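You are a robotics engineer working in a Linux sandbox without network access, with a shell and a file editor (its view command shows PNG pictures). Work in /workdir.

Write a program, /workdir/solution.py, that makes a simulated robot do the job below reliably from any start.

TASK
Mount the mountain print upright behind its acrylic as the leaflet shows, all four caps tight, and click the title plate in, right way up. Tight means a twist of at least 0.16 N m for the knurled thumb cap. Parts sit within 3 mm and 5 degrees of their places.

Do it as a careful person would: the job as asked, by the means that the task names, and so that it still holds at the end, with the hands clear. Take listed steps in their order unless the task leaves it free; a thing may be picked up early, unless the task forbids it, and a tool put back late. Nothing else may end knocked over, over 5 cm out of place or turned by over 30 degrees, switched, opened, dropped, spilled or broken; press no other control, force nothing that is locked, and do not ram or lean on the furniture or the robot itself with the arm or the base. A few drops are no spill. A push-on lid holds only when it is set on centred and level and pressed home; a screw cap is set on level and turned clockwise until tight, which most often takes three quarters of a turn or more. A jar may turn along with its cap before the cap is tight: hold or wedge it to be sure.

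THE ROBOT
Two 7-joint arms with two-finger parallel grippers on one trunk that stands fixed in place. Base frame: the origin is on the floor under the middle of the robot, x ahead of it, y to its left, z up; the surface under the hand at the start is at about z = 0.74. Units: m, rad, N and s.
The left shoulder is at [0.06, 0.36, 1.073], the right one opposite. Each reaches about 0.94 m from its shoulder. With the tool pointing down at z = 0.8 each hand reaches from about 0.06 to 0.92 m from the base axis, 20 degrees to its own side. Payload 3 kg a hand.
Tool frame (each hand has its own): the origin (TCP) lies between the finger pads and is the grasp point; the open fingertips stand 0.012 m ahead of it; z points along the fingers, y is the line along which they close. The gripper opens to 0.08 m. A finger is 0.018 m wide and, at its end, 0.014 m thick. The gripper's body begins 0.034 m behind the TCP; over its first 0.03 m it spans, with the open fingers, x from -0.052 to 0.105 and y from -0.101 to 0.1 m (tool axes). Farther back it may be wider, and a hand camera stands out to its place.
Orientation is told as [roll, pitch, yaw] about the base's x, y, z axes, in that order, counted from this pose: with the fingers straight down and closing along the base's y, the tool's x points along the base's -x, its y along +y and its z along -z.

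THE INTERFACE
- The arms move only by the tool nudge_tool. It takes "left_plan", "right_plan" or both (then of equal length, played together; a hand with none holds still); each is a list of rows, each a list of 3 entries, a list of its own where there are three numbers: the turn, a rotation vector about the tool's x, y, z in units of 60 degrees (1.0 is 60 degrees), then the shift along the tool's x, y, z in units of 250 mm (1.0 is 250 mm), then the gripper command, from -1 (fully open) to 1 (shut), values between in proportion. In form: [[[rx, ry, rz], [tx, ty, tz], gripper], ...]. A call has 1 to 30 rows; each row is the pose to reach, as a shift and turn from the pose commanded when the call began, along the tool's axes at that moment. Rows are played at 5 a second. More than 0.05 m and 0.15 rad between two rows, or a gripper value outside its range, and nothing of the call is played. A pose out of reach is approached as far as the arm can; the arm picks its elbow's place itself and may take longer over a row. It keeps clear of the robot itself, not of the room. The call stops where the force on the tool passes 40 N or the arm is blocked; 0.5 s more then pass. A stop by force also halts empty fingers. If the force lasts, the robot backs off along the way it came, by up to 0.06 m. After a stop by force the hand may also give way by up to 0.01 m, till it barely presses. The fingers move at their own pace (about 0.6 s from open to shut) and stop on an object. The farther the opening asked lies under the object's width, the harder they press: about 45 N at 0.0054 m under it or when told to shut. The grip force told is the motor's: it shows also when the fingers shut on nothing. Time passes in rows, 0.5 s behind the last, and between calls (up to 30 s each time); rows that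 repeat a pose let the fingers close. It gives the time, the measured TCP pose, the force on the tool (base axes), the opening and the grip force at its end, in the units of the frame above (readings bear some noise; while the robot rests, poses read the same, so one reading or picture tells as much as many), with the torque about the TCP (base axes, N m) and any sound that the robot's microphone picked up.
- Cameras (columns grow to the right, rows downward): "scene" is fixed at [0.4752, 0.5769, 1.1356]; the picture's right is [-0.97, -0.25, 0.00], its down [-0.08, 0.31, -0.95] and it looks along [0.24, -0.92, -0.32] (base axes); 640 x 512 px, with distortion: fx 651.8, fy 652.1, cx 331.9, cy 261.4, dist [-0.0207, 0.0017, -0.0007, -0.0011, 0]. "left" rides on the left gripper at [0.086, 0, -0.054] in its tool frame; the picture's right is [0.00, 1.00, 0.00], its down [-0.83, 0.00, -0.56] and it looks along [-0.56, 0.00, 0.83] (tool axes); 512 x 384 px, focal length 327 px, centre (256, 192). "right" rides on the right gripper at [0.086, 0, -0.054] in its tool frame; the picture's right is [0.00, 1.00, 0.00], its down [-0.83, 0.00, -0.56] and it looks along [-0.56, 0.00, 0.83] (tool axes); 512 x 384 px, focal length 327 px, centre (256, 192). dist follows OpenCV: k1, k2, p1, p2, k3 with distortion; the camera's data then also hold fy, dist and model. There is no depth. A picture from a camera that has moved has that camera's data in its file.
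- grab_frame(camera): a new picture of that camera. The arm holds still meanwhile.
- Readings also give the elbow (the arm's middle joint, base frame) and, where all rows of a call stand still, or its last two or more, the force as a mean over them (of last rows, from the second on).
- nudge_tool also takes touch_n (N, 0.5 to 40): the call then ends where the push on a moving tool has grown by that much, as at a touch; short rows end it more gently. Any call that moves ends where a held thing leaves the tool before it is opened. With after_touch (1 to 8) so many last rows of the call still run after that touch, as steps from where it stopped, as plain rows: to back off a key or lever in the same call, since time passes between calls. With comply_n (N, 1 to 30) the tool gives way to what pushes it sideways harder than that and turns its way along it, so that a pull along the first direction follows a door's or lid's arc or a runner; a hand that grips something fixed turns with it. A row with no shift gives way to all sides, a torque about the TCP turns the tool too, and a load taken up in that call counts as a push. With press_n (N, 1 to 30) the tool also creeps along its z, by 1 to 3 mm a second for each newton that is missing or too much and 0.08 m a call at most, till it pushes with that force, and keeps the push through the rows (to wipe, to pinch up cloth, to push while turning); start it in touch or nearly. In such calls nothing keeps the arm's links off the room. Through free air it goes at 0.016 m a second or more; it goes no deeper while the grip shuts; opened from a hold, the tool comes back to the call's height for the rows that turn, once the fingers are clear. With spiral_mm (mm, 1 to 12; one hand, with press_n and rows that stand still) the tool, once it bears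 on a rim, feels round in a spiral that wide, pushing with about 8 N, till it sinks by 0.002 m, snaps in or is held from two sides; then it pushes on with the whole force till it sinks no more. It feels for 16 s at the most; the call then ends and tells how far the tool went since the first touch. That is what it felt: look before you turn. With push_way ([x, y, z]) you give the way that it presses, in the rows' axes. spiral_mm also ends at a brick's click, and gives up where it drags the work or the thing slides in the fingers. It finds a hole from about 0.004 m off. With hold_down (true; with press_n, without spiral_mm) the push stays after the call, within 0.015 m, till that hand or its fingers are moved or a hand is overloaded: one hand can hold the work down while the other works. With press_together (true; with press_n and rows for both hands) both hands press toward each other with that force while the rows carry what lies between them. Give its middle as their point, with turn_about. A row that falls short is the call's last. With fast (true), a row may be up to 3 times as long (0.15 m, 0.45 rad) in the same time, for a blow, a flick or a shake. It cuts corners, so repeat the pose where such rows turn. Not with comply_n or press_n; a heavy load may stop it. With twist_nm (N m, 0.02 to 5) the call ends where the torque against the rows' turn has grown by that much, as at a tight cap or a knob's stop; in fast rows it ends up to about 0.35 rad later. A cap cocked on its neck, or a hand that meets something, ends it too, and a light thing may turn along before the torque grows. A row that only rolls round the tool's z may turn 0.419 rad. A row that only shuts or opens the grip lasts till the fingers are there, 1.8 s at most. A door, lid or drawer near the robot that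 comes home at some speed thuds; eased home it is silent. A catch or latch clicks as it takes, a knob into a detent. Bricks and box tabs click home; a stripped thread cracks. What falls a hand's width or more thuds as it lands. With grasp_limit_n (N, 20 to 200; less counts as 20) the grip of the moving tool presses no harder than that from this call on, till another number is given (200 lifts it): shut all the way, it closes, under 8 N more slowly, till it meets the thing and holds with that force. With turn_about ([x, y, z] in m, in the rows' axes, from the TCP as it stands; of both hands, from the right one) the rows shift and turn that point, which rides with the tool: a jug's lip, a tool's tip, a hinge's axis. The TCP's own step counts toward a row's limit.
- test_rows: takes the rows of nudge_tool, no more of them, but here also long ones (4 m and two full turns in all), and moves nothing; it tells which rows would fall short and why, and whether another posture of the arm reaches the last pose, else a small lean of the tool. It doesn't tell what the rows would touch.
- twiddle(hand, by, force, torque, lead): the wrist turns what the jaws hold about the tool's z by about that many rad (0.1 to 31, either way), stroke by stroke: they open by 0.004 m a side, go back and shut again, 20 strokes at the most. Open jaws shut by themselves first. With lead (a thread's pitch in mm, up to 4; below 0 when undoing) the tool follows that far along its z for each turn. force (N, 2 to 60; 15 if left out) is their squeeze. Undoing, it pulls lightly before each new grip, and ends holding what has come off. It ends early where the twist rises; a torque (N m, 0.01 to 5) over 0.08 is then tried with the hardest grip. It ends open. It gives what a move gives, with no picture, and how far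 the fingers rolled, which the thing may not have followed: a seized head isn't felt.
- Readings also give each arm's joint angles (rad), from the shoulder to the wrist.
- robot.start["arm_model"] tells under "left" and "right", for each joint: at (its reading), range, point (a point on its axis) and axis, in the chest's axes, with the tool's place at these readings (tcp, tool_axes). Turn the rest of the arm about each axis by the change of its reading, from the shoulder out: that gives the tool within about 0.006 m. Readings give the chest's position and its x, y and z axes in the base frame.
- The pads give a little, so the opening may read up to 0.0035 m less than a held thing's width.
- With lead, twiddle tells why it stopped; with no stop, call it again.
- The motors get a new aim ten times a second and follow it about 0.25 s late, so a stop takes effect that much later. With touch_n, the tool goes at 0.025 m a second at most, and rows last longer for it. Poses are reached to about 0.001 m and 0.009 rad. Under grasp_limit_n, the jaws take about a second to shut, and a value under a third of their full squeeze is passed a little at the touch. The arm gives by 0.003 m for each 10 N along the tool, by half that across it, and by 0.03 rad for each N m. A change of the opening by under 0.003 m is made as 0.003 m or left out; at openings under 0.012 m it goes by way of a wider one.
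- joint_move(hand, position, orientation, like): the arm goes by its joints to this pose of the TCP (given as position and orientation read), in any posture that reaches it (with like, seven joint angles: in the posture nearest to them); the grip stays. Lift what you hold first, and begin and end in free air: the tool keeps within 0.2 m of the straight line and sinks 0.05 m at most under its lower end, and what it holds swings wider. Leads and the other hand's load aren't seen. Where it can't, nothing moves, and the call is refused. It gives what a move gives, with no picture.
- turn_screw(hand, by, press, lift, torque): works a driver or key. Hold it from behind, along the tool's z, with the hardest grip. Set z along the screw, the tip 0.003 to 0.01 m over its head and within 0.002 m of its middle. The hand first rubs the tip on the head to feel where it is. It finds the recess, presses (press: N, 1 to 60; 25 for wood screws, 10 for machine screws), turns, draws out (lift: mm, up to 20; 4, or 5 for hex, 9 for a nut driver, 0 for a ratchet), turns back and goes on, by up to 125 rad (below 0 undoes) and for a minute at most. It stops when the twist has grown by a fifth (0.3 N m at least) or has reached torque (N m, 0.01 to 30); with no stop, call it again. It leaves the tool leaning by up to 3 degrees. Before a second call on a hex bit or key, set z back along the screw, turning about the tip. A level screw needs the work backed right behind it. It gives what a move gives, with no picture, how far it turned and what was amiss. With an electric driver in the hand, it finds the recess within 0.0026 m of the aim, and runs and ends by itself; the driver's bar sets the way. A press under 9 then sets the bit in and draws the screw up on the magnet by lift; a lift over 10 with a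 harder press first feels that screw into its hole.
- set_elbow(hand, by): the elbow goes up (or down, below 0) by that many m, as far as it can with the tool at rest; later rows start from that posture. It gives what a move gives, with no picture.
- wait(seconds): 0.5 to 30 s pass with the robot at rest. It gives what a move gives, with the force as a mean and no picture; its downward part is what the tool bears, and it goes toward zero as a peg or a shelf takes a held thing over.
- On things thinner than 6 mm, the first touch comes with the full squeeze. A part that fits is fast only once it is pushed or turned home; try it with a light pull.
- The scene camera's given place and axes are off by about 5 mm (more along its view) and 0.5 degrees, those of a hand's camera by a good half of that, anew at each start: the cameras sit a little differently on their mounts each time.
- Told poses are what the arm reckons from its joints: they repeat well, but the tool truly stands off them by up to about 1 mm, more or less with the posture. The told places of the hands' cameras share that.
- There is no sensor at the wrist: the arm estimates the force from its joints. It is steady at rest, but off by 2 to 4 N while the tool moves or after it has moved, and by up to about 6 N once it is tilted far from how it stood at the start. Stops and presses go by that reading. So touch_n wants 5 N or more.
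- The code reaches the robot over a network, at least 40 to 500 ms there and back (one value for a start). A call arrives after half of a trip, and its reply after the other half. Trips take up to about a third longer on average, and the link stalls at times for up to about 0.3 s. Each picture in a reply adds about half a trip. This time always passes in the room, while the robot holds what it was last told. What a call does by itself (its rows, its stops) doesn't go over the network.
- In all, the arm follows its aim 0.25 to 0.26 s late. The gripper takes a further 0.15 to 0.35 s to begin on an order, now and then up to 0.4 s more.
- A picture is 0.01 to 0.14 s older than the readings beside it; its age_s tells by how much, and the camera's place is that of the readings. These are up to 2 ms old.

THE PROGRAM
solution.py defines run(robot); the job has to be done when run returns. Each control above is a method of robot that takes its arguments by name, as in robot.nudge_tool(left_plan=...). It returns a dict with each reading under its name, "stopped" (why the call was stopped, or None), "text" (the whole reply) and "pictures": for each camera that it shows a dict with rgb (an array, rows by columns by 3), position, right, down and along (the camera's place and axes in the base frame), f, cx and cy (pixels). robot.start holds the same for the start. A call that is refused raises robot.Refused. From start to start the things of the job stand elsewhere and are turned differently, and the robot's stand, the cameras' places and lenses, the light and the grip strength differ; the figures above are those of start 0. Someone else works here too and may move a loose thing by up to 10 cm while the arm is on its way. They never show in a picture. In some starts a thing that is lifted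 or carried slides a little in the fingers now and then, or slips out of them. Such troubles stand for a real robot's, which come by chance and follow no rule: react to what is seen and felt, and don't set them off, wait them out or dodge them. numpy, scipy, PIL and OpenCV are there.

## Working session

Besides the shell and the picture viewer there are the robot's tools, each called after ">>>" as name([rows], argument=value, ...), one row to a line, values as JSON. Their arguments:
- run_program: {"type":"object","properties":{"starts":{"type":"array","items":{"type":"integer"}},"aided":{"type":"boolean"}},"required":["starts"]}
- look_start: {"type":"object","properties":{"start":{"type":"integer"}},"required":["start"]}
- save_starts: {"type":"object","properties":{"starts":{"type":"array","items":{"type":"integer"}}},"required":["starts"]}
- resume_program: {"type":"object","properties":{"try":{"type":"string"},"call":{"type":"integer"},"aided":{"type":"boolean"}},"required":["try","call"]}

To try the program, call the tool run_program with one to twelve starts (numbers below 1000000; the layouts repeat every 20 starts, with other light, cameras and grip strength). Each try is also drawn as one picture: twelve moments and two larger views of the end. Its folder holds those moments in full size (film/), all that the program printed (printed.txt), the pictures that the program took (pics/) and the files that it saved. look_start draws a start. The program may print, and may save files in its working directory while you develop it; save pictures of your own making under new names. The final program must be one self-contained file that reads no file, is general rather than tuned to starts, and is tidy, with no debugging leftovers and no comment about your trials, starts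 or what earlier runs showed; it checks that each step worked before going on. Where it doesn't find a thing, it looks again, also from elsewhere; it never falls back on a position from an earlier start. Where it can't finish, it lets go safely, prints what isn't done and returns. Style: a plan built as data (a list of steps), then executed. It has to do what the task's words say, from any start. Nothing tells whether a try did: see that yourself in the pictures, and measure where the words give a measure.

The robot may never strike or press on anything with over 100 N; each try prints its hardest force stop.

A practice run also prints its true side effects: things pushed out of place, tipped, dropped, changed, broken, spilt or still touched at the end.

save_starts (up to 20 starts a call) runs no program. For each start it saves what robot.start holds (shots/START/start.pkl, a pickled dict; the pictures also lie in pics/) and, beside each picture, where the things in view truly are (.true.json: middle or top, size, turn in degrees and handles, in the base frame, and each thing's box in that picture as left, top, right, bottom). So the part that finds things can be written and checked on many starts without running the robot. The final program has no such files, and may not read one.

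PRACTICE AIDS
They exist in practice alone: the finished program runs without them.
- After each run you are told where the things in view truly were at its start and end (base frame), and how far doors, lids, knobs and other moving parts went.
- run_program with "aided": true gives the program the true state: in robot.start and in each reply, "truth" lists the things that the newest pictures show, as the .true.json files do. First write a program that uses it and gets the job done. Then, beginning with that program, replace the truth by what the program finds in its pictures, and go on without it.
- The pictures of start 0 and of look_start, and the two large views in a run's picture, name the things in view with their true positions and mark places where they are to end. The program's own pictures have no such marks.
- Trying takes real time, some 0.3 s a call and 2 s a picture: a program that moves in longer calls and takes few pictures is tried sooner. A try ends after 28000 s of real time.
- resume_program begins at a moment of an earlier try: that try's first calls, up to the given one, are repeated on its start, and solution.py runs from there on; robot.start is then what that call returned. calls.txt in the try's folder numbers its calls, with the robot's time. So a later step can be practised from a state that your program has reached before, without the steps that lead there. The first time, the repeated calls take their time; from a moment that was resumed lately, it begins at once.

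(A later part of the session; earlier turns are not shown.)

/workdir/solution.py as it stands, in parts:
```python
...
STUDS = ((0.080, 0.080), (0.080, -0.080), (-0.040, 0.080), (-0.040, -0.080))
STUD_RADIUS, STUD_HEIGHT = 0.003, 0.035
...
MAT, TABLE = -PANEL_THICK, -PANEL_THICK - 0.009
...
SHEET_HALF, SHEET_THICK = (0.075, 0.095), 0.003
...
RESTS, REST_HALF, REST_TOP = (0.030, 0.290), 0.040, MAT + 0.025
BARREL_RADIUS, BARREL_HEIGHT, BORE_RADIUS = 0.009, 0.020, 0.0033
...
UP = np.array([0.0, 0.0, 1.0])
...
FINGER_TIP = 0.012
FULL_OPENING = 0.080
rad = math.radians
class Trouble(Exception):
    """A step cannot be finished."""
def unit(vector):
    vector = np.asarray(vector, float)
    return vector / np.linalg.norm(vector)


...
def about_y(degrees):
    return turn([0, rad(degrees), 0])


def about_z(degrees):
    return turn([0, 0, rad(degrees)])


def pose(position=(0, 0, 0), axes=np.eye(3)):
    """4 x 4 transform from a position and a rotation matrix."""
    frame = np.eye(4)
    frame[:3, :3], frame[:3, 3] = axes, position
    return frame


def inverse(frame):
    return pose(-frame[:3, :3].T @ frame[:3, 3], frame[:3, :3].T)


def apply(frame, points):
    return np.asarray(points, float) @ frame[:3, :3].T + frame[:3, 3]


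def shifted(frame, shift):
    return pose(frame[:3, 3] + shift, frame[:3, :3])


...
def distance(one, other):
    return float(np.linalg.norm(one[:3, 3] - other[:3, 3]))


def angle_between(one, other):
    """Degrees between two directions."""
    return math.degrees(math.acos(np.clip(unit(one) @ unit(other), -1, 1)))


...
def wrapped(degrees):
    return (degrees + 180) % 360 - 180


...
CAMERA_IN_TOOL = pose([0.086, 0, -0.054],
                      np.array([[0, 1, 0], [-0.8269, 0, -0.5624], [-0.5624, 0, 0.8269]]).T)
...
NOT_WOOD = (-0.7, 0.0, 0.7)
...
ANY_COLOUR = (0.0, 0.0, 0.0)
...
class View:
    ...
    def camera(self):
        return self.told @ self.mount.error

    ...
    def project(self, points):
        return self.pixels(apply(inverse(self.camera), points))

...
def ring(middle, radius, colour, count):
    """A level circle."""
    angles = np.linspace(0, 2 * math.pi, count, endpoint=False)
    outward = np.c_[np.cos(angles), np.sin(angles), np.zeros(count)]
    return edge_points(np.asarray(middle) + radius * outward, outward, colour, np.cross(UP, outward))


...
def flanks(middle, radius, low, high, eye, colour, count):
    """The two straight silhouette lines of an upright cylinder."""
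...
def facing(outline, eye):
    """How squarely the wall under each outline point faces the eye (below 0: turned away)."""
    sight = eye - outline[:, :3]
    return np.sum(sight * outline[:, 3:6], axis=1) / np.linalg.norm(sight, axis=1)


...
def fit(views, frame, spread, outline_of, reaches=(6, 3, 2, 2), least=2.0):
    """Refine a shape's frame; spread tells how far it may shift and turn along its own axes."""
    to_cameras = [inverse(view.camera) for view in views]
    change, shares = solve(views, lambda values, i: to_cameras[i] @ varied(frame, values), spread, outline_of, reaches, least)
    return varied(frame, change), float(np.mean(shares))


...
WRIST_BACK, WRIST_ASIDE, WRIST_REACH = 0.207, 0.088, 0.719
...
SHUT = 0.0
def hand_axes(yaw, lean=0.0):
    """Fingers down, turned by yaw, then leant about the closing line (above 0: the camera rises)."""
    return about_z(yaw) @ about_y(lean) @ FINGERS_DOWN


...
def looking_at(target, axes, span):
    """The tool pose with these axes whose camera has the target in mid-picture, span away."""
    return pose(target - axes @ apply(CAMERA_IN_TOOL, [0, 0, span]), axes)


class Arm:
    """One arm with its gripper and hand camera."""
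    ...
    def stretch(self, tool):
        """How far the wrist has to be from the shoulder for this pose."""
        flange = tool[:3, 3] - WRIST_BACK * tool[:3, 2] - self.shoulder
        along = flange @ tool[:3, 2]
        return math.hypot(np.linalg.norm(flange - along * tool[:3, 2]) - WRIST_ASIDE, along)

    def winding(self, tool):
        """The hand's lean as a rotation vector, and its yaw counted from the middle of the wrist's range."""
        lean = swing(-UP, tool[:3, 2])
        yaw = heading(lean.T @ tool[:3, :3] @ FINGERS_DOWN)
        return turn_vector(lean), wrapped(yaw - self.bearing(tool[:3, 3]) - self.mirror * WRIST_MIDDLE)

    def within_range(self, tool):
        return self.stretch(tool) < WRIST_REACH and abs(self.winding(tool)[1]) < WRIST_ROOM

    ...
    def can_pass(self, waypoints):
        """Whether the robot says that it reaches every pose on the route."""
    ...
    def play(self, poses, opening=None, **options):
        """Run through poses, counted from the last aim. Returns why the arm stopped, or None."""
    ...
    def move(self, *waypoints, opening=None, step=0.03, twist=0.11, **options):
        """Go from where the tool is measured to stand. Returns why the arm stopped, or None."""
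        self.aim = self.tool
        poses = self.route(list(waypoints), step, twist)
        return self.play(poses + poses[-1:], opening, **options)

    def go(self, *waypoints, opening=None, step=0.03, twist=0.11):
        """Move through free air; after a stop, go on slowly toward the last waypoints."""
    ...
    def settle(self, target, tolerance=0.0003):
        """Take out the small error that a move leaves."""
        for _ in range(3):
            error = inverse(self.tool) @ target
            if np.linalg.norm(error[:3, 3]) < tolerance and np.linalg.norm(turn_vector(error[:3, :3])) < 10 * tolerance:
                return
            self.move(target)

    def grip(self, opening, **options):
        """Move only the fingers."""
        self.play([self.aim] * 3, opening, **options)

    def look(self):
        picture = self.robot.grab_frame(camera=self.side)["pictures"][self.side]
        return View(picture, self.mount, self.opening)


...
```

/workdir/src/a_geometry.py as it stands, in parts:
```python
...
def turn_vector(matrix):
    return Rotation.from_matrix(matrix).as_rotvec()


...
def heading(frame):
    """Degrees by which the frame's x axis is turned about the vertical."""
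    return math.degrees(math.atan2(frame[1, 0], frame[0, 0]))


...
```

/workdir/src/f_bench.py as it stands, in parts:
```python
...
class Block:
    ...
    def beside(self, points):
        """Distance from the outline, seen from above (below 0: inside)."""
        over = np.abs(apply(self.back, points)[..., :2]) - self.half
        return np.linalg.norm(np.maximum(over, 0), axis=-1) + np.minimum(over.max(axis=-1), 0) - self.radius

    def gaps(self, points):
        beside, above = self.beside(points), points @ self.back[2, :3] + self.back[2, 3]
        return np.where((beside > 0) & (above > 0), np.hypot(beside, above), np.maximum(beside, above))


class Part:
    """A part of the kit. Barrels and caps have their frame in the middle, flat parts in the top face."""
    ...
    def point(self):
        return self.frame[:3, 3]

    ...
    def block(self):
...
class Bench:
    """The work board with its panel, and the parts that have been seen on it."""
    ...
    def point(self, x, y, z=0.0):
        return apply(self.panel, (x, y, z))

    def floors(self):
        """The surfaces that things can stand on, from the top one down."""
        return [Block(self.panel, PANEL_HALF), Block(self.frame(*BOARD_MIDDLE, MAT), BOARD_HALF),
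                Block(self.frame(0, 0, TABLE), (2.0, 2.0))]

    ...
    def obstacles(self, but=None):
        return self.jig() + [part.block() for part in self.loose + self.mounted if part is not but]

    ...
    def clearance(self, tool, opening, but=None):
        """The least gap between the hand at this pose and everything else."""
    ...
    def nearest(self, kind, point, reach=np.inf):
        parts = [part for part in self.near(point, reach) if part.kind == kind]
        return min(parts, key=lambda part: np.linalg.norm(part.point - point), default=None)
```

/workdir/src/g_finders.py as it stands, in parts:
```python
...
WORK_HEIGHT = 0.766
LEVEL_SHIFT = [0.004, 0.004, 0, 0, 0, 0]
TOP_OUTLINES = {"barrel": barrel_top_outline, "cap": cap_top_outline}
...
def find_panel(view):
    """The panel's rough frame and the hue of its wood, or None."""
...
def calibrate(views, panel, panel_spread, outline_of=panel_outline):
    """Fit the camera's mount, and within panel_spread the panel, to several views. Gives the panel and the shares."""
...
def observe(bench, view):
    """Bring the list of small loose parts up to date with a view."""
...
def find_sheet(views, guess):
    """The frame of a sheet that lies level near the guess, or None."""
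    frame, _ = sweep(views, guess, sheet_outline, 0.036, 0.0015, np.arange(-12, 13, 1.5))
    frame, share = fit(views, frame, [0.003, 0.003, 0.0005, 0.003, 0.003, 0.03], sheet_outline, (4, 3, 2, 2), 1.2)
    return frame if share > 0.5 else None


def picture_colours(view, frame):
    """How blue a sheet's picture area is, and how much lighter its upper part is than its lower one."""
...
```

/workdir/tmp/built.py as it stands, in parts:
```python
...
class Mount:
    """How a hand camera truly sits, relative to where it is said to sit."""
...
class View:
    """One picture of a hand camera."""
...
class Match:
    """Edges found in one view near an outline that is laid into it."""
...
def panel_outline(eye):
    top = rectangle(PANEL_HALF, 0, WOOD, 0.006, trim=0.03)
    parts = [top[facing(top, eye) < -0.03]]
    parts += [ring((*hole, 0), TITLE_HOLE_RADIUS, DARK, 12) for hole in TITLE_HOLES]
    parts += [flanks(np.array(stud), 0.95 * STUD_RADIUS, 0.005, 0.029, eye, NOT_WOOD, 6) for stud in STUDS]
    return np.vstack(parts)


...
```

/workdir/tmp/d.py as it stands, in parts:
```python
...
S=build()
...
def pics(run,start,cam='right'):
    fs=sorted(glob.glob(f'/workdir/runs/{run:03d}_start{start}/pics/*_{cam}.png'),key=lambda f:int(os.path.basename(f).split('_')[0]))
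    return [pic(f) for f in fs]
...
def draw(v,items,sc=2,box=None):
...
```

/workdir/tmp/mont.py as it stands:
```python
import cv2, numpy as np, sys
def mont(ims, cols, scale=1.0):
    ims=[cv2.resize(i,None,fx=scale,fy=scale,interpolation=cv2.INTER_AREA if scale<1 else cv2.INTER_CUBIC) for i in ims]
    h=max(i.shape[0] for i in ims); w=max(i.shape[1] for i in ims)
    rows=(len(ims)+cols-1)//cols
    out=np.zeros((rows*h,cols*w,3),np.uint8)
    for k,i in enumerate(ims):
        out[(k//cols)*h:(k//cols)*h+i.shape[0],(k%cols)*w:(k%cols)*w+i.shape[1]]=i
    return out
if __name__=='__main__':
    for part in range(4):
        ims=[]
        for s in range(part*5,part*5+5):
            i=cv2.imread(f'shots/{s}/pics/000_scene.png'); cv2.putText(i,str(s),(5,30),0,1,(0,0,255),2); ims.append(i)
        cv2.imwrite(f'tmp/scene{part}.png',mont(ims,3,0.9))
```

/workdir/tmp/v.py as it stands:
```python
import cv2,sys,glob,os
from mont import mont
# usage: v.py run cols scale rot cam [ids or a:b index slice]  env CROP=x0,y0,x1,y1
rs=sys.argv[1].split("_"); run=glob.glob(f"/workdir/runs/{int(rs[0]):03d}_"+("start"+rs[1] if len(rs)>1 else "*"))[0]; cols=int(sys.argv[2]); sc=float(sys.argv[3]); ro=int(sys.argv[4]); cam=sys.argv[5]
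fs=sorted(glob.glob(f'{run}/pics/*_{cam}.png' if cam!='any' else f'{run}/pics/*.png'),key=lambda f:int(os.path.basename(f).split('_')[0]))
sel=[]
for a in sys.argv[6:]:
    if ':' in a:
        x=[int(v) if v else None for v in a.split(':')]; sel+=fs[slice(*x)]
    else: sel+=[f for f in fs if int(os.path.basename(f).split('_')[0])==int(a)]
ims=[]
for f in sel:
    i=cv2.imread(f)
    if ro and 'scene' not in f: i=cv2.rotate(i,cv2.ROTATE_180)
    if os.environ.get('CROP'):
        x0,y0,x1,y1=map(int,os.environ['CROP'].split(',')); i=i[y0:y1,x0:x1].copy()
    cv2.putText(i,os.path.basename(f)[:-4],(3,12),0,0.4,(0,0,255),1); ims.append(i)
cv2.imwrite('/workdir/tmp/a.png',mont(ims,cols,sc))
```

```bash
cd /workdir && ls src
cat > src/h_hands.py <<'E'
# ---------------------------------------------------------------------------
# Getting about, looking and choosing poses
# ---------------------------------------------------------------------------
TRAVEL_HEIGHT = 0.12
WANTED_ROOM = 0.005
OVERVIEWS = ((0.58, -0.36), (0.58, -0.10), (0.55, -0.60), (0.40, -0.36), (0.50, 0.12), (0.38, -0.08))
CALIBRATION_VIEWS = ((0, 10, 0.29), (-70, 0, 0.23), (0, 0, 0.20), (80, 0, 0.23), (160, 25, 0.28))
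SURVEY = ((-0.15, -0.33), (0.03, -0.30), (-0.15, -0.10), (-0.15, 0.13), (0.05, 0.16), (0.05, 0.37), (-0.13, 0.39))
WIDER_SURVEY = ((-0.25, 0.42), (-0.25, 0.15), (-0.25, -0.12), (-0.25, -0.38), (-0.05, -0.47), (0.09, -0.17),
                (0.0, 0.0), (0.12, 0.25), (0.02, 0.50))
PARKING = pose((0.30, 0.20, 1.10), hand_axes(20))


class Hands:
    """The two arms at the bench. The right one works; the left one lends its camera."""

    def __init__(self, robot):
        self.robot = robot
        self.arm, self.helper = Arm(robot, "right"), Arm(robot, "left")
        self.bench = None

    def detour(self, target):
        """Waypoints that lead up, across and down to a pose."""
        height = (self.bench.panel[2, 3] if self.bench else WORK_HEIGHT) + TRAVEL_HEIGHT
        start = self.arm.tool
        if np.linalg.norm((target - start)[:2, 3]) < 0.012 and np.linalg.norm((target - start)[:3, :3]) < 0.15:
            return [target]
        raised = [shifted(tool, UP * (height - tool[2, 3])) for tool in (start, target) if tool[2, 3] < height - 0.005]
        return raised + [target]

    def travel(self, target, opening=None, step=0.03):
        self.arm.go(*self.detour(target), opening=opening, step=step)

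    def strain(self, tool):
        """A price for poses near the end of the arm's reach or the wrist's range, and for turning the hand."""
        wound = self.arm.winding(tool)[1]
        return (max(0.0, self.arm.stretch(tool) - 0.69) / 0.015 + max(0.0, abs(wound) - 115) / 30
                + abs(wound - self.arm.winding(self.arm.tool)[1]) / 360)

    def choose(self, options, opening, but=None, least_room=0.0003, lead_in=0.03):
        """The best of (price, pose) options that the arm reaches from above with room for the hand, or None."""
        priced = [(price + self.strain(tool), tool) for price, tool in options if self.arm.within_range(tool)]
        ranked = []
        for price, tool in sorted(priced, key=lambda option: option[0]):
            if len(ranked) >= 6 and price > ranked[5][0]:
                break
            room = self.bench.clearance(tool, opening, but)
            if room > least_room:
                ranked.append((price + 4 * max(0.0, 1 - room / WANTED_ROOM), tool))
                ranked.sort(key=lambda option: option[0])
        for _, tool in ranked[:6]:
            if self.arm.can_pass(self.detour(shifted(tool, UP * lead_in)) + [tool]):
                return tool
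        return None

    def look_at(self, point, span, but=None, yaw=0, opening=FULL_OPENING):
        """A picture of a point from the steepest side on which nothing hides it."""
        options = []
        for turned in range(-90, 181, 30):
            for lean in (0, 12, 24):
                tool = looking_at(point, hand_axes(turned, lean), span)
                eye = apply(tool, CAMERA_IN_TOOL[:3, 3])
                rim = point + ring(np.zeros(3), 0.011, ANY_COLOUR, 6)[:, :3]
                hidden = np.mean([self.bench.hidden(place, eye, but) for place in rim]) if self.arm.within_range(tool) else 1
                options.append((abs(wrapped(turned - yaw)) / 90 + abs(lean - 12) / 24 + 6 * hidden, tool))
        tool = self.choose(options, opening, least_room=0.012, lead_in=0.0)
        if tool is None:
            return None
        self.travel(tool, opening)
        return self.arm.look()

    def survey_view(self, x, y):
        tool = looking_at(self.bench.point(x, y, MAT), hand_axes(0, 8), 0.29)
        for _ in range(20):
            if self.arm.stretch(tool) > WRIST_REACH - 0.02:
                tool = shifted(tool, 0.01 * unit(self.arm.shoulder - tool[:3, 3]) * [1, 1, 0])
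        self.travel(tool, FULL_OPENING, step=0.04)
        return self.arm.look()

    def find_bench(self):
        """Find the panel, and learn from several sides where it is and how the camera sits."""
        self.helper.go(PARKING)
        for x, y in OVERVIEWS:
            self.arm.go(pose((x, y, WORK_HEIGHT + 0.36), hand_axes(0, 12)), opening=FULL_OPENING)
            found = find_panel(self.arm.look())
            if found:
                break
        else:
            raise Trouble("the panel was not found")
        self.bench, views = Bench(*found), []
        for yaw, lean, span in CALIBRATION_VIEWS:
            self.travel(looking_at(self.bench.point(-0.03, 0), hand_axes(yaw, lean), span))
            views.append(self.arm.look())
            self.bench.panel, shares = calibrate(views, self.bench.panel, [0.008] * 3 + [0, 0, 0.03])
        if np.median(shares) < 0.6:
            raise Trouble("the panel was not seen clearly enough to work on")

    def take_stock(self):
        """Note where the sheets and the small parts lie."""
        views = [self.survey_view(x, y) for x, y in SURVEY]
        for side in (1, -1):
            guess = self.bench.frame(RESTS[0], side * RESTS[1], REST_TOP + SHEET_THICK)
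            view = min(views, key=lambda seen: np.linalg.norm(seen.project(guess[:3, 3]) - seen.centre))
            frame = find_sheet([view], guess)
            frame = guess if frame is None else frame
            self.bench.loose.append(Part("print" if picture_colours(view, frame)[0] > 0.12 else "acrylic", frame))
        for view in views:
            observe(self.bench, view)

    def locate(self, kind, near):
        """A loose part of this kind, freshly seen from close by."""
        places = iter(SURVEY + WIDER_SURVEY)
        for _ in range(40):
            part = self.bench.nearest(kind, near)
            if part is None:
                place = next(places, None)
                if place is None:
                    break
                observe(self.bench, self.survey_view(*place))
                continue
            for yaw in (0, 90):
                view = self.look_at(part.point + UP * 0.008, 0.19, part, yaw)
                if view is not None:
                    observe(self.bench, view)
                    seen = self.bench.nearest(kind, part.point, 0.03)
                    if seen is not None and seen is not part:
                        return seen
            if part in self.bench.loose:
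                self.bench.loose.remove(part)
        raise Trouble(f"no loose {kind} was found")


E
cat > src/i_barrels.py <<'E'
# ---------------------------------------------------------------------------
# Barrels and caps
# ---------------------------------------------------------------------------
ATTEMPTS = 7
TOUCH = 7
HOVER = 0.035


def upright_grasps(part, leans):
    """Ways to take a standing barrel or cap by its wall."""
    length = Part.SIZES[part.kind][1]
    options = []
    for yaw in range(-180, 180, 15):
        for lean in leans:
            tips = FINGER_TIP * math.cos(rad(lean)) + 0.009 * abs(math.sin(rad(lean)))
            height = max(length - 0.003, tips + 0.003) - length / 2
            for aside in (0, -0.003, 0.003) if part.kind == "barrel" else (0,):
                back = (height - length / 4) * math.tan(rad(lean))
                place = part.point + UP * height + about_z(yaw) @ [aside + back, 0, 0]
                options.append((abs(lean) / 15 + abs(aside) / 0.004, pose(place, hand_axes(yaw, lean))))
    return options


def lying_grasps(part):
    """Ways to take a lying barrel across its wall; those that allow standing it up come first."""
    pad = np.array([(x, 0, z) for x in np.linspace(-0.009, 0.009, 19) for z in np.linspace(-0.006, FINGER_TIP, 19)])
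    options = []
    for yaw in math.degrees(math.atan2(part.frame[1, 2], part.frame[0, 2])) + np.array([0, 180]):
        for lean in (-24, -20, -10, 0, 10, 20, 30, 40, 45):
            axes = hand_axes(yaw, lean)
            points = pad @ axes.T
            touching = points[np.abs(points[:, 2] - points[:, 2].min() - (BARREL_RADIUS - 0.0025)) < 0.001]
            price = 0 if lean < -15 else 0.5 if lean > 35 else 5 + abs(lean) / 30
            options.append((price, pose(part.point - touching.mean(axis=0), axes)))
    return options


def take(hands, part, options):
    """Grasp a loose part and lift it. Gives its frame in the tool's, or None if that failed."""
    arm, bench = hands.arm, hands.bench
    width = 2 * Part.SIZES[part.kind][0]
    for spare in (0.016, 0.008):
        grasp = hands.choose(options, width + spare, part)
        if grasp is not None:
            break
    else:
        raise Trouble(f"there is no room to grasp a {part.kind}")
    hover = shifted(grasp, UP * HOVER)
    hands.travel(hover, width + spare)
    arm.settle(hover, 0.001)
    frame = sight(arm.look(), part)
    if frame is None:
        return None
    grasp = shifted(grasp, frame[:3, 3] - part.point)
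    part.frame = frame
    if arm.move(grasp, step=0.006, touch_n=TOUCH + 3):
        arm.move(hover, step=0.01)
        return None
    arm.settle(grasp)
    arm.grip(SHUT, grasp_limit_n=200)
    held = inverse(arm.tool) @ frame
    held[1, 3] = 0
    if not holds(arm, width):
        let_go(arm, width + spare)
        return None
    bench.loose.remove(part)
    arm.move(shifted(hover, way_out(bench, part)), step=0.008)
    return held if holds(arm, width) else None


def holds(arm, width):
    return -0.0045 < arm.opening - width < 0.002


def let_go(arm, opening, rise=HOVER):
    arm.grip(opening)
    arm.move(shifted(arm.tool, UP * rise), step=0.012)


def way_out(bench, part):
    """A small step away from whatever stands right beside a part."""
    steps = [np.zeros(3)] + list(ring(np.zeros(3), 0.006, ANY_COLOUR, 8)[:, :3])
    blocks = bench.obstacles(part)
    top = part.point + UP * BARREL_HEIGHT / 2
    return max(steps, key=lambda step: min([0.016] + [block.gaps(top + step) for block in blocks]))


def sight(view, part):
    """Where a part is, by a picture from just above it, or None if it has gone."""
    if part.upright:
        frame, share = fit([view], part.frame, LEVEL_SHIFT, TOP_OUTLINES[part.kind], (8, 4, 3, 2))
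        return frame if share > 0.55 else None
    frame, share = fit([view], part.frame, [0, 0.001, 0.001, 0.01, 0, 0], barrel_outline, (4, 3, 2), 1.2)
    return frame if share > 0.3 else None


def placings(target, held):
    """Poses that bring a held round part to the target frame, turned any way about the vertical."""
    return [(0.0, shifted(pose(axes=about_z(yaw)) @ pose(axes=target[:3, :3]) @ inverse(held), target[:3, 3]))
            for yaw in range(-180, 180, 15)]


def put_down(hands, held, tilts):
    """Set a held barrel on a free spot, with its axis at the first tilt that the hand has room for."""
    arm, bench = hands.arm, hands.bench
    spots = [bench.point(x, y, MAT) for x in np.arange(-0.16, -0.05, 0.02) for y in np.arange(-0.16, 0.41, 0.03)]
    room = [min([0.05] + [block.beside(spot) for block in bench.obstacles() + bench.floors()[:1]]) for spot in spots]
    prices = [np.linalg.norm(spot - bench.point(-0.1, 0.2)) / 0.2 - 60 * free for spot, free in zip(spots, room)]
    axis = held[:3, 2] * (1 if held[2, 2] < 0 else -1)
    held = pose(held[:3, 3], np.c_[np.cross([0, 1, 0], axis), [0, 1, 0], axis])
    options = []
    for index in np.argsort(prices)[:8]:
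        for rank, tilt in enumerate(tilts):
            for side in (-1, 1):
                rise = BARREL_HEIGHT / 2 * math.cos(rad(tilt)) + BARREL_RADIUS * math.sin(rad(tilt)) + 0.001
                target = pose(spots[index] + UP * rise, about_y(side * tilt))
                options += [(prices[index] - min(prices) + rank + lean_price(tool), tool) for _, tool in placings(target, held)[::2]]
    tool = hands.choose(options, 2 * BARREL_RADIUS + 0.012, least_room=0.002)
    if tool is None:
        raise Trouble("there is no room to put a barrel down")
    hands.travel(shifted(tool, UP * 0.02), step=0.02)
    arm.move(tool, step=0.005, touch_n=TOUCH)
    let_go(arm, 2 * BARREL_RADIUS + 0.012)
    bench.loose.append(Part("barrel", pose((tool @ held)[:3, 3])))


def lean_price(tool):
    """Steep hands are the easiest on the wrist, and forward ones bring it near its straight pose."""
    return angle_between(tool[:3, 2], -UP) / 40 + 2 * max(0.0, tool[0, 2])


def barrel_seen_on(hands, stud):
    """Whether a barrel sits on this stud, down on the panel."""
    seat = hands.bench.frame(*stud, BARREL_HEIGHT / 2)
    for yaw in (0, 70):
        view = hands.look_at(seat[:3, 3], 0.17, yaw=yaw)
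        if view is not None:
            frame, share = fit([view], seat, [0.001, 0.001, 0.001, 0, 0, 0], seated_barrel_outline, (5, 3, 2))
            debug('seen', stud, (frame-seat)[:3,3]*1000, share)
            if share > 0.55 and distance(frame, seat) < 0.002:
                return True
    return False


def onto_stud(hands, stud, held, length, depth):
    """Lower a held barrel or cap onto a stud until it is depth down on it. Tells whether it got there."""
    arm, bench = hands.arm, hands.bench
    width = arm.opening
    on_tip = bench.frame(*stud, STUD_HEIGHT + length / 2)
    seated = hands.choose(placings(shifted(on_tip, -UP * depth), held), width + 0.012, least_room=-0.004, lead_in=depth + 0.01)
    if seated is None:
        raise Trouble("a stud is out of reach")
    above = shifted(seated, UP * (depth + 0.012))
    hands.travel(above, step=0.02)
    arm.settle(above)
    if not holds(arm, width + 0.001):
        return False
    arm.look()
    stopped = arm.move(seated, step=0.004, touch_n=TOUCH)
    debug('down', stopped, (arm.tool-seated)[:3,3]*1000, arm.force, arm.opening)
    if arm.tool[2, 3] - seated[2, 3] > 0.004:
        arm.play([arm.aim] * 3, press_n=8, spiral_mm=3, push_way=(arm.tool[:3, :3].T @ -UP).tolist())
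        debug('spiral', (arm.tool-seated)[:3,3]*1000, arm.text[-300:])
    return arm.tool[2, 3] - seated[2, 3] < 0.004


def mount_barrel(hands, stud):
    bench = hands.bench
    for _ in range(ATTEMPTS):
        part = hands.locate("barrel", bench.point(*stud))
        debug('barrel', apply(inverse(bench.panel), part.point), part.upright)
        held = take(hands, part, upright_grasps(part, (0, -10, 10, -20, 20, 30, 40)) if part.upright else lying_grasps(part))
        debug('held', None if held is None else (held[:3,3]*1000, held[:3,2]), hands.arm.opening)
        if held is None:
            continue
        if not part.upright:
            put_down(hands, held, (0, 12, 24) if abs(held[2, 2]) > 0.3 else (90,))
            continue
        if onto_stud(hands, stud, held, BARREL_HEIGHT, STUD_HEIGHT - 0.001):
            let_go(hands.arm, 2 * BARREL_RADIUS + 0.012)
        elif holds(hands.arm, 2 * BARREL_RADIUS):
            put_down(hands, held, (0,))
            continue
        if barrel_seen_on(hands, stud):
            bench.mounted.append(Part("barrel", bench.frame(*stud, BARREL_HEIGHT / 2)))
            return
    raise Trouble("a barrel did not go onto its stud")


E
cat >> src/d_shapes.py <<'E'
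def seated_barrel_outline(eye):
    return ring(UP * BARREL_HEIGHT / 2, BARREL_RADIUS, NOT_WOOD, 32)


E
cat > dev/dbg.py <<'E'
np.set_printoptions(precision=3,suppress=True,linewidth=200)
def debug(*a): print(*[np.round(x,3) if isinstance(x,(float,np.floating)) else x for x in a])
def truth(robot,name,cam='scene'):
    t=robot.grab_frame(camera=cam).get('truth',[])
    return [(x['centre'],x['yaw'],x['tilt']) for x in t if x['name'].startswith(name)]
E
cat > dev/r1.py <<'E'
def run(robot):
    h=Hands(robot)
    try:
        h.find_bench(); h.take_stock()
        debug('panel',h.bench.panel[:3,3],[p.kind[0] for p in h.bench.loose])
        for stud in STUDS: mount_barrel(h,stud)
    except Trouble as t: print('TROUBLE',t)
E
cat > mk.sh <<'E'
#!/bin/bash
cat /workdir/src/*.py /workdir/dev/dbg.py /workdir/dev/$1.py > /workdir/solution.py
E
chmod +x mk.sh; ./mk.sh r1; python -c "import solution"
```

```text
a_geometry.py
b_camera.py
c_arm.py
d_shapes.py
e_search.py
f_bench.py
g_finders.py
```

>>> run_program(starts=[2], aided=true)

```text
start 2: the program ran to its end; ended at 391 s after 262 calls; force stops 0; side effects: none; picture: runs/012_start2/film.png
truly, at the start (base frame, m): spacer barrel middle [0.561, 0.038, 0.759], turned 176.0 degrees; spacer barrel middle [0.729, -0.166, 0.759], turned 126.0 degrees; spacer barrel middle [0.529, -0.143, 0.75], turned -172.0 degrees; spacer barrel middle [0.666, 0.087, 0.759], turned -52.0 degrees; mountain print middle [0.755, -0.037, 0.775], turned -90.0 degrees; acrylic cover middle [0.755, -0.617, 0.775], turned -90.0 degrees; knurled thumb cap middle [0.613, -0.522, 0.755], turned 129.0 degrees; knurled thumb cap middle [0.595, -0.587, 0.755], turned -90.0 degrees; knurled thumb cap middle [0.595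, -0.647, 0.755], turned -90.0 degrees; knurled thumb cap middle [0.595, -0.707, 0.755], turned -90.0 degrees; title plate middle [0.57, -0.327, 0.759], turned -90.0 degrees; standoff job board middle [0.705, -0.327, 0.757], turned -90.0 degrees; studded oak panel middle [0.725, -0.327, 0.775], turned -90.0 degrees
truly, at the end (base frame, m): spacer barrel middle [0.684, -0.248, 0.777], turned 145.0 degrees; spacer barrel middle [0.804, -0.247, 0.777], turned 127.0 degrees; spacer barrel middle [0.804, -0.408, 0.777], turned 158.0 degrees; spacer barrel middle [0.646, -0.156, 0.759], turned -68.0 degrees; mountain print middle [0.754, -0.037, 0.775], turned -90.0 degrees; acrylic cover middle [0.755, -0.617, 0.775], turned -90.0 degrees; knurled thumb cap middle [0.613, -0.522, 0.755], turned 129.0 degrees; knurled thumb cap middle [0.595, -0.587, 0.755], turned -90.0 degrees; knurled thumb cap middle [0.595, -0.647, 0.755], turned -90.0 degrees; knurled thumb cap middle [0.595, -0.707, 0.755], turned -90.0 degrees; title plate middle [0.57, -0.327, 0.759], turned -90.0 degrees; standoff job board middle [0.704, -0.327, 0.757], turned -90.0 degrees; studded oak panel middle [0.724, -0.327, 0.775], turned -90.0 degrees; leaflet middle [1.006, -0.298, 0.873], turned -92.0 degrees
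 touch: [-0.0042, -0.001, -0.014]
chest position: [-0.0001, -0.0001, 1.0729]
chest axes: [[1.0, 0.0, -0.0001], [0.0, 1.0, 0.0001], [0.0001, -0.0001, 1.0]]
stopped in row 3 (right hand): it sank and bears again, or is held from two sides; the commanded pose is now the measured one
barrel [-0.079  0.17  -0.007] True
held (array([-0.429,  0.   ,  7.049]), array([-0.007,  0.003, -1.   ])) 0.017
seen (-0.04, 0.08) [-1.709 -2.484 -0.255] 0.999
seen (-0.04, 0.08) [-1.699 -2.465  0.526] 0.938
barrel [-0.077  0.17  -0.007] True
held (array([-0.235,  0.   ,  6.346]), array([ 0.002,  0.004, -1.   ])) 0.016
down stopped in row 5 (right hand): the force on the tool changed by as much as was asked; the commanded pose now lies on the row's line, as far along as the tool got [-0.081  1.007 33.799] [-0.2  2.   1. ] 0.016
spiral [-3.181 -1.293 19.899] ]
the right tool went since the first touch: [-0.0036, -0.0022, -0.014]
chest position: [-0.0002, 0.0, 1.0729]
chest axes: [[1.0, 0.0, 0.0], [0.0, 1.0, 0.0], [0.0, 0.0, 1.0]]
stopped in row 3 (right hand): it sank and bears again, or is held from two sides; the commanded pose is now the measured one
barrel [-0.08   0.17  -0.007] True
held (array([-0.022,  0.   ,  6.746]), array([-0.002,  0.002, -1.   ])) 0.016
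down stopped in row 6 (right hand): the force on the tool changed by as much as was asked; the commanded pose now lies on the row's line, as far along as the tool got [ 0.436  0.145 33.699] [-0.1 -0.5  0.5] 0.016
spiral [-2.664 -1.255 19.799] 
the right tool went since the first touch: [-0.0035, -0.0016, -0.0139]
chest position: [-0.0002, 0.0, 1.0729]
chest axes: [[1.0, 0.0, 0.0], [0.0, 1.0, 0.0], [0.0, 0.0, 1.0]]
stopped in row 3 (right hand): it sank and bears again, or is held from two sides; the commanded pose is now the measured one
barrel [-0.079  0.17  -0.007] True
held (array([0.029, 0.   , 7.343]), array([-0.005, -0.005, -1.   ])) 0.016
down stopped in row 6 (right hand): the force on the tool changed by as much as was asked; the commanded pose now lies on the row's line, as far along as the tool got [ 0.495  0.704 33.902] [-0.7  0.6  0.8] 0.016
spiral [-2.805 -0.596 20.102] ]
the right tool went since the first touch: [-0.0035, -0.0012, -0.014]
chest position: [-0.0002, 0.0, 1.0729]
chest axes: [[1.0, 0.0, 0.0], [0.0, 1.0, 0.0], [0.0, 0.0, 1.0]]
stopped in row 3 (right hand): it sank and bears again, or is held from two sides; the commanded pose is now the measured one
TROUBLE a barrel did not go onto its stud
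```

```bash
cd /workdir && grep -v '^chest\|^$' runs/012_start2/printed.txt | cut -c1-200 | sed 's/stopped in row//; s/the force on the tool changed.*got/TOUCH/' | head -40
```

```text
panel [ 0.724 -0.325  0.765] ['p', 'a', 'c', 'c', 'c', 'c', 'b', 't', 'b', 'b', 'b']
barrel [ 0.003  0.161 -0.007] True
held (array([0.117, 0.   , 6.845]), array([ 0.,  0., -1.])) 0.016
down  13 (right hand): TOUCH [ 0.139 -0.223  1.1  ] [ 0.  -0.
seen (0.08, 0.08) [-0.577  0.727  0.628] 0.875
barrel [-0.197  0.183 -0.016] True
held (array([-0.032,  0.   ,  6.445]), array([ 0.   ,  0.005, -1.   ])) 0.017
down None [0.492 0.09  0.301] [-0.6  0.4  0.3] 0.017
seen (0.08, -0.08) [0.74  0.089 0.365] 0.871
barrel [-0.166  0.364 -0.007] True
held (array([-0.508,  0.   ,  6.949]), array([-0.007,  0.   , -1.   ])) 0.017
down  6 (right hand): TOUCH [ 0.178 -0.34  32.9  ] [-0.8  0.3
spiral [-2.122 -2.44  -0.2  ] e the first touch: [-0.0021, -0.0029, -0.0001]
 3 (right hand): it sank and bears again, or is held from two sides; the commanded pose is now the measured one
seen (-0.04, 0.08) [-1.705 -2.224 -0.151] 0.962
seen (-0.04, 0.08) [-1.898 -2.077  0.459] 0.906
barrel [-0.062  0.414 -0.007] True
held None 0.0
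barrel [-0.06   0.413 -0.007] True
held (array([0.232, 0.   , 7.146]), array([ 0.003,  0.003, -1.   ])) 0.016
down  5 (right hand): TOUCH [ 1.234 -0.064 33.9  ] [-0.8 -0.2
spiral [-3.566 -1.164 19.8  ] went since the first touch: [-0.0042, -0.001, -0.014]
 3 (right hand): it sank and bears again, or is held from two sides; the commanded pose is now the measured one
barrel [-0.079  0.17  -0.007] True
held (array([-0.429,  0.   ,  7.049]), array([-0.007,  0.003, -1.   ])) 0.017
seen (-0.04, 0.08) [-1.709 -2.484 -0.255] 0.999
seen (-0.04, 0.08) [-1.699 -2.465  0.526] 0.938
barrel [-0.077  0.17  -0.007] True
held (array([-0.235,  0.   ,  6.346]), array([ 0.002,  0.004, -1.   ])) 0.016
down  5 (right hand): TOUCH [-0.081  1.007 33.799] [-0.2  2. 
spiral [-3.181 -1.293 19.899] ]
the right tool went since the first touch: [-0.0036, -0.0022, -0.014]
 3 (right hand): it sank and bears again, or is held from two sides; the commanded pose is now the measured one
barrel [-0.08   0.17  -0.007] True
held (array([-0.022,  0.   ,  6.746]), array([-0.002,  0.002, -1.   ])) 0.016
down  6 (right hand): TOUCH [ 0.436  0.145 33.699] [-0.1 -0.5
spiral [-2.664 -1.255 19.799] 
the right tool went since the first touch: [-0.0035, -0.0016, -0.0139]
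 3 (right hand): it sank and bears again, or is held from two sides; the commanded pose is now the measured one
barrel [-0.079  0.17  -0.007] True
```

```bash
cd /workdir/tmp && cat >> d.py <<'E'
def runviews(run,s,cam='right',m=None):
    m=m or S.Mount(); P=pics(run,s,cam); return [S.View(p,m,0.08) for p in P]
def names(run,start,cam='right'):
    return [int(os.path.basename(f).split('_')[0]) for f in sorted(glob.glob(f'/workdir/runs/{run:03d}_start{start}/pics/*_{cam}.png'),key=lambda f:int(os.path.basename(f).split('_')[0]))]
def recal(run,s):
    V=runviews(run,s); k=0 if names(run,s)[0] else 1
    P,hue=S.find_panel(V[k])
    for n in range(1,6): P,q=S.calibrate(V[k+1:k+1+n],P,[.008]*3+[0,0,.03])
    return V,P,q
E
cat > s4.py <<'E'
from d import *
V,P,q=recal(12,2); N=names(12,2)
print(P[:3,3],S.heading(P),np.round(q,2),V[0].mount.error[:3,3]*1000,S.turn_vector(V[0].mount.error[:3,:3])*1000)
for n,v in list(zip(N,V))[:42]:
    f,q=S.fit([v],P,[.003,.003,0,0,0,.01],S.panel_outline,(10,6,3,2,2))
    m=S.Match(v,S.inverse(v.camera)@f,S.panel_outline(S.apply(S.inverse(f),v.camera[:3,3])),2)
    if m.expected>30 and q>0.5: print(n,((f-P)[:2,3]*1000).round(1),round((S.heading(f)-S.heading(P))*17.45,1),round(q,2),m.expected,v.tool[:3,3].round(2),round(S.heading(v.tool@S.pose(axes=S.FINGERS_DOWN))))
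E
python s4.py; sed -n 1,3p ../runs/012_start2/calls.txt | cut -c1-200
```

```text
[ 0.7243 -0.3253  0.7652] -0.14538958922162792 [0.99 0.88 0.9  0.94 0.96] [ 1.5356 -0.5027 -0.1538] [2.7451 0.5858 2.7605]
0 [-0.9 -1. ] 1.1 0.9 139 [ 0.42 -0.39  0.99] 0
4 [-0.5  0.2] -0.3 0.98 158 [ 0.58 -0.36  1.12] 0
6 [ 0.1 -0.1] -0.8 0.99 158 [ 0.65 -0.33  0.96] 0
9 [-0.1  0.1] -0.5 0.84 155 [ 0.68 -0.29  0.9 ] -70
11 [-0.  0.] -0.8 0.87 144 [ 0.67 -0.32  0.88] 0
14 [0.  0.3] 1.2 0.92 150 [ 0.69 -0.37  0.9 ] 80
16 [-0.  -0.1] 0.0 0.97 182 [ 0.68 -0.32  0.95] 160
23 [-0.6 -1. ] -1.0 0.86 71 [ 0.52 -0.42  0.94] 0
26 [-1.4  0.4] 5.5 0.86 57 [ 0.52 -0.19  0.94] 0
28 [-0.9  0.5] -4.4 0.92 63 [ 0.72 -0.17  0.94] 0
55 [-0.4  0.6] -2.1 0.96 49 [ 0.8  -0.25  0.83] 59
62 [-0.2  0.3] 0.1 0.78 55 [ 0.8  -0.25  0.86] 30
85 [0.5 0.2] 0.7 0.94 49 [ 0.8  -0.4   0.83] -30
92 [0.4 0.4] 0.1 0.79 56 [ 0.79 -0.4   0.86] -30
123 [-1.6 -1. ] 1.2 0.68 87 [ 0.69 -0.25  0.86] -30
127 [-1.9 -1.3] 0.8 0.72 77 [ 0.68 -0.24  0.86] 90
147 [-1.  -2.1] -0.5 0.92 72 [ 0.52 -0.42  0.94] 0
149 [-3. -1.] 1.4 0.73 56 [ 0.52 -0.19  0.94] 0
152 [-2.3 -1.2] -0.5 0.58 63 [ 0.72 -0.17  0.94] 0
174 [-1.4 -1.1] 2.0 0.71 60 [ 0.68 -0.25  0.83] -45
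205 [-1.7 -1.2] 2.2 0.65 89 [ 0.69 -0.25  0.86] -30
208 [-1.8 -1.4] -0.7 0.72 77 [ 0.68 -0.24  0.86] 90
1 3.0 s nudge_tool
2 5.4 s nudge_tool
3 5.5 s grab_frame
```

```bash
cd /workdir/tmp && ls ../runs/012_start2/pics | grep png | sed 's/_right.png//' | sort -n | head -30 | tr '\n' ' '; CROP=106,0,406,220 python v.py 12 3 2 1 right 43 55 62 106 115 123
```

```text
000 000_left.png 000_scene.png 004 006 009 011 014 016 019 021 023 026 028 030 033 037 040 055 062 066 070 085 092 096 101 115 123 127 130 
```

```bash
cd /workdir/tmp && CROP=106,0,406,230 python v.py 12 3 1.8 1 right 40 55 62 101 115 123
```

```text
(no output)
```

View /workdir/tmp/a.png

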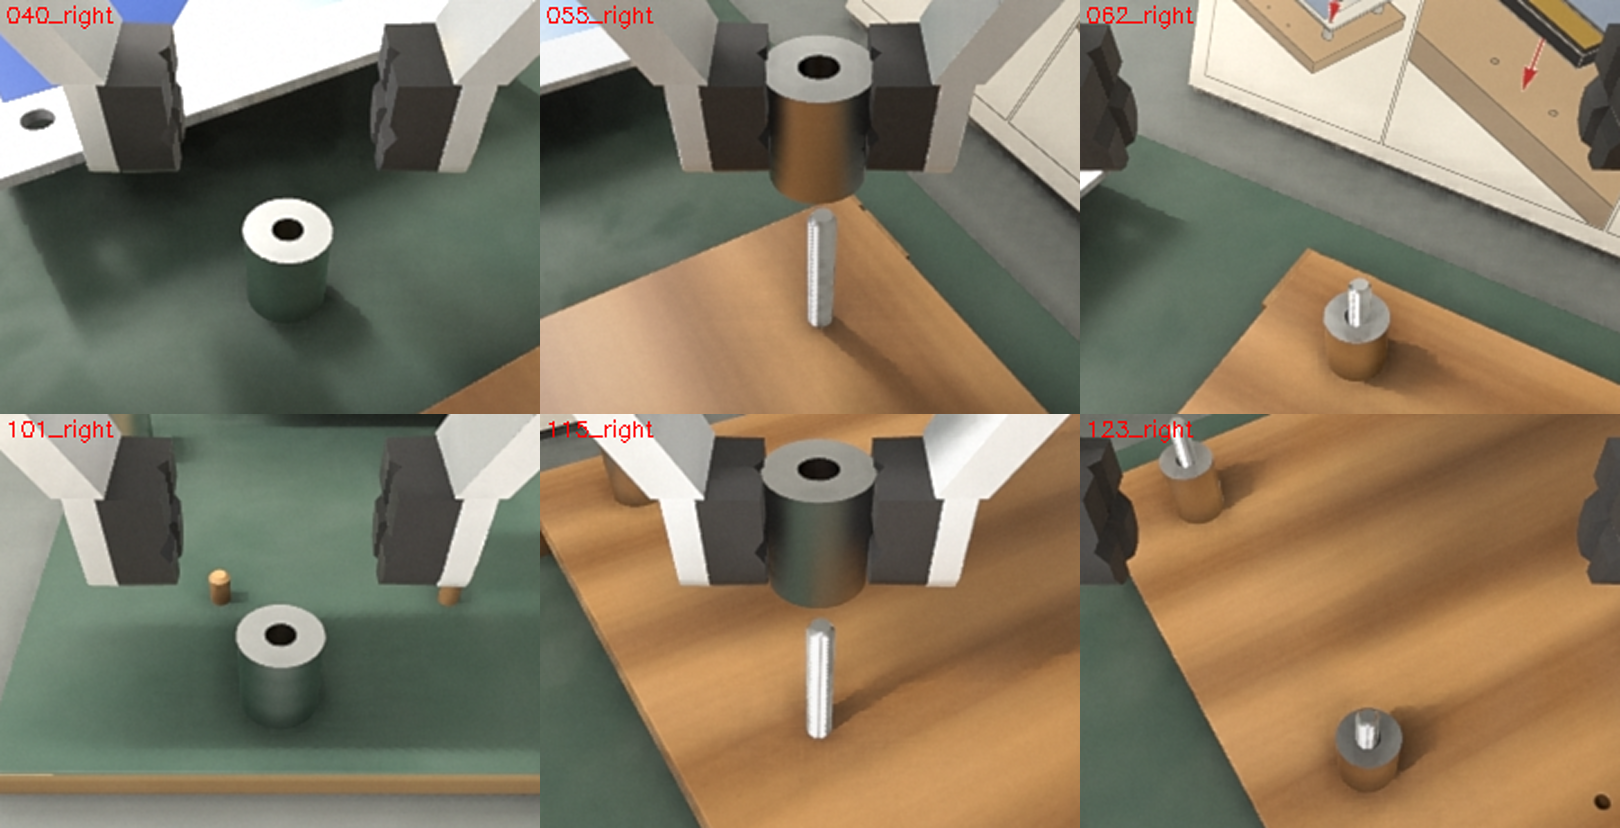

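```bash
cd /workdir
cat >> src/d_shapes.py <<'E'
def stud_outline(eye):
    """A bare stud against the panel; the frame lies at its foot."""
    foot = ring(np.zeros(3), STUD_RADIUS, NOT_WOOD, 24)
    tip = ring(UP * (STUD_HEIGHT - 0.0004), STUD_RADIUS - 0.0004, NOT_WOOD, 24)
    sides = flanks(np.zeros(2), STUD_RADIUS, 0.003, STUD_HEIGHT - 0.003, eye, NOT_WOOD, 10)
    return np.vstack([foot[facing(foot, eye) > 0.2], tip[facing(tip, eye) < -0.2], sides])


E
cd tmp && cat > s5.py <<'E'
from d import *
V,P,q=recal(12,2); N=names(12,2); m=V[0].mount; PP=pics(12,2)
ims=[]
for n,stud in [(55,0),(85,1),(115,2),(174,3)]:
    v=S.View(PP[N.index(n)],m,0.017)
    F=P@S.pose((*S.STUDS[stud],0))
    f,q=S.fit([v],F,S.LEVEL_SHIFT,S.stud_outline,(10,6,3,2,2))
    H=v.tool@S.pose((0,0,0.007),S.FINGERS_DOWN)
    out=[]
    for fn,sp in ((S.barrel_top_outline,[.001,.0005,0,0,0,0]),(S.barrel_top_outline,[.001,.0005,.001,0,0.05,0]),(S.barrel_outline,[.001,.0005,.001,0,0.05,0])):
        g,r=S.fit([v],H,sp,fn,(8,5,3,2,2)); D=S.inverse(v.tool)@g
        out.append('%s %.1f q%.2f'%((D[:3,3]*1000).round(1),np.degrees(D[0,2]),r))
    print(n,'stud in tool',(S.apply(S.inverse(v.tool),f[:3,3])*1000).round(1),'vs model',((f-F)[:2,3]*1000).round(1),round(q,2),*out)
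    ims.append(draw(v,[(f,S.stud_outline),(g,S.barrel_outline)],3)[450:1152,550:1000][::-1,::-1])
cv2.imwrite('a.png',mont(ims,4,1))
E
python s5.py
```

```text
55 stud in tool [ 1.2 -0.9 62.4] vs model [-1.  -0.9] 0.78 [0.6 0.1 7. ] 0.0 q1.00 [-0.1  0.1  7.3] 0.7 q1.00 [-0.7  0.1  7.6] 1.0 q1.00
85 stud in tool [-2.   0.1 62.1] vs model [0.6 0.1] 0.68 [-3.5  0.1  7. ] 0.0 q0.85 [-1.1  0.1  5.6] 0.2 q1.00 [-1.6  0.1  5.9] 0.5 q0.98
115 stud in tool [ 0.3 -0.6 62.2] vs model [-1.5  0.4] 0.77 [-2.7  0.1  7. ] -0.0 q0.88 [-0.9  0.1  6. ] -0.6 q0.92 [-2.   0.1  6.5] -0.2 q1.00
174 stud in tool [-113.4 -115.1   61.1] vs model [-1.6 -0.9] 0.92 [-2.6  0.1  7. ] -0.0 q1.00 [-0.9  0.1  6. ] -0.3 q1.00 [-2.3  0.1  6.8] 0.4 q1.00
```

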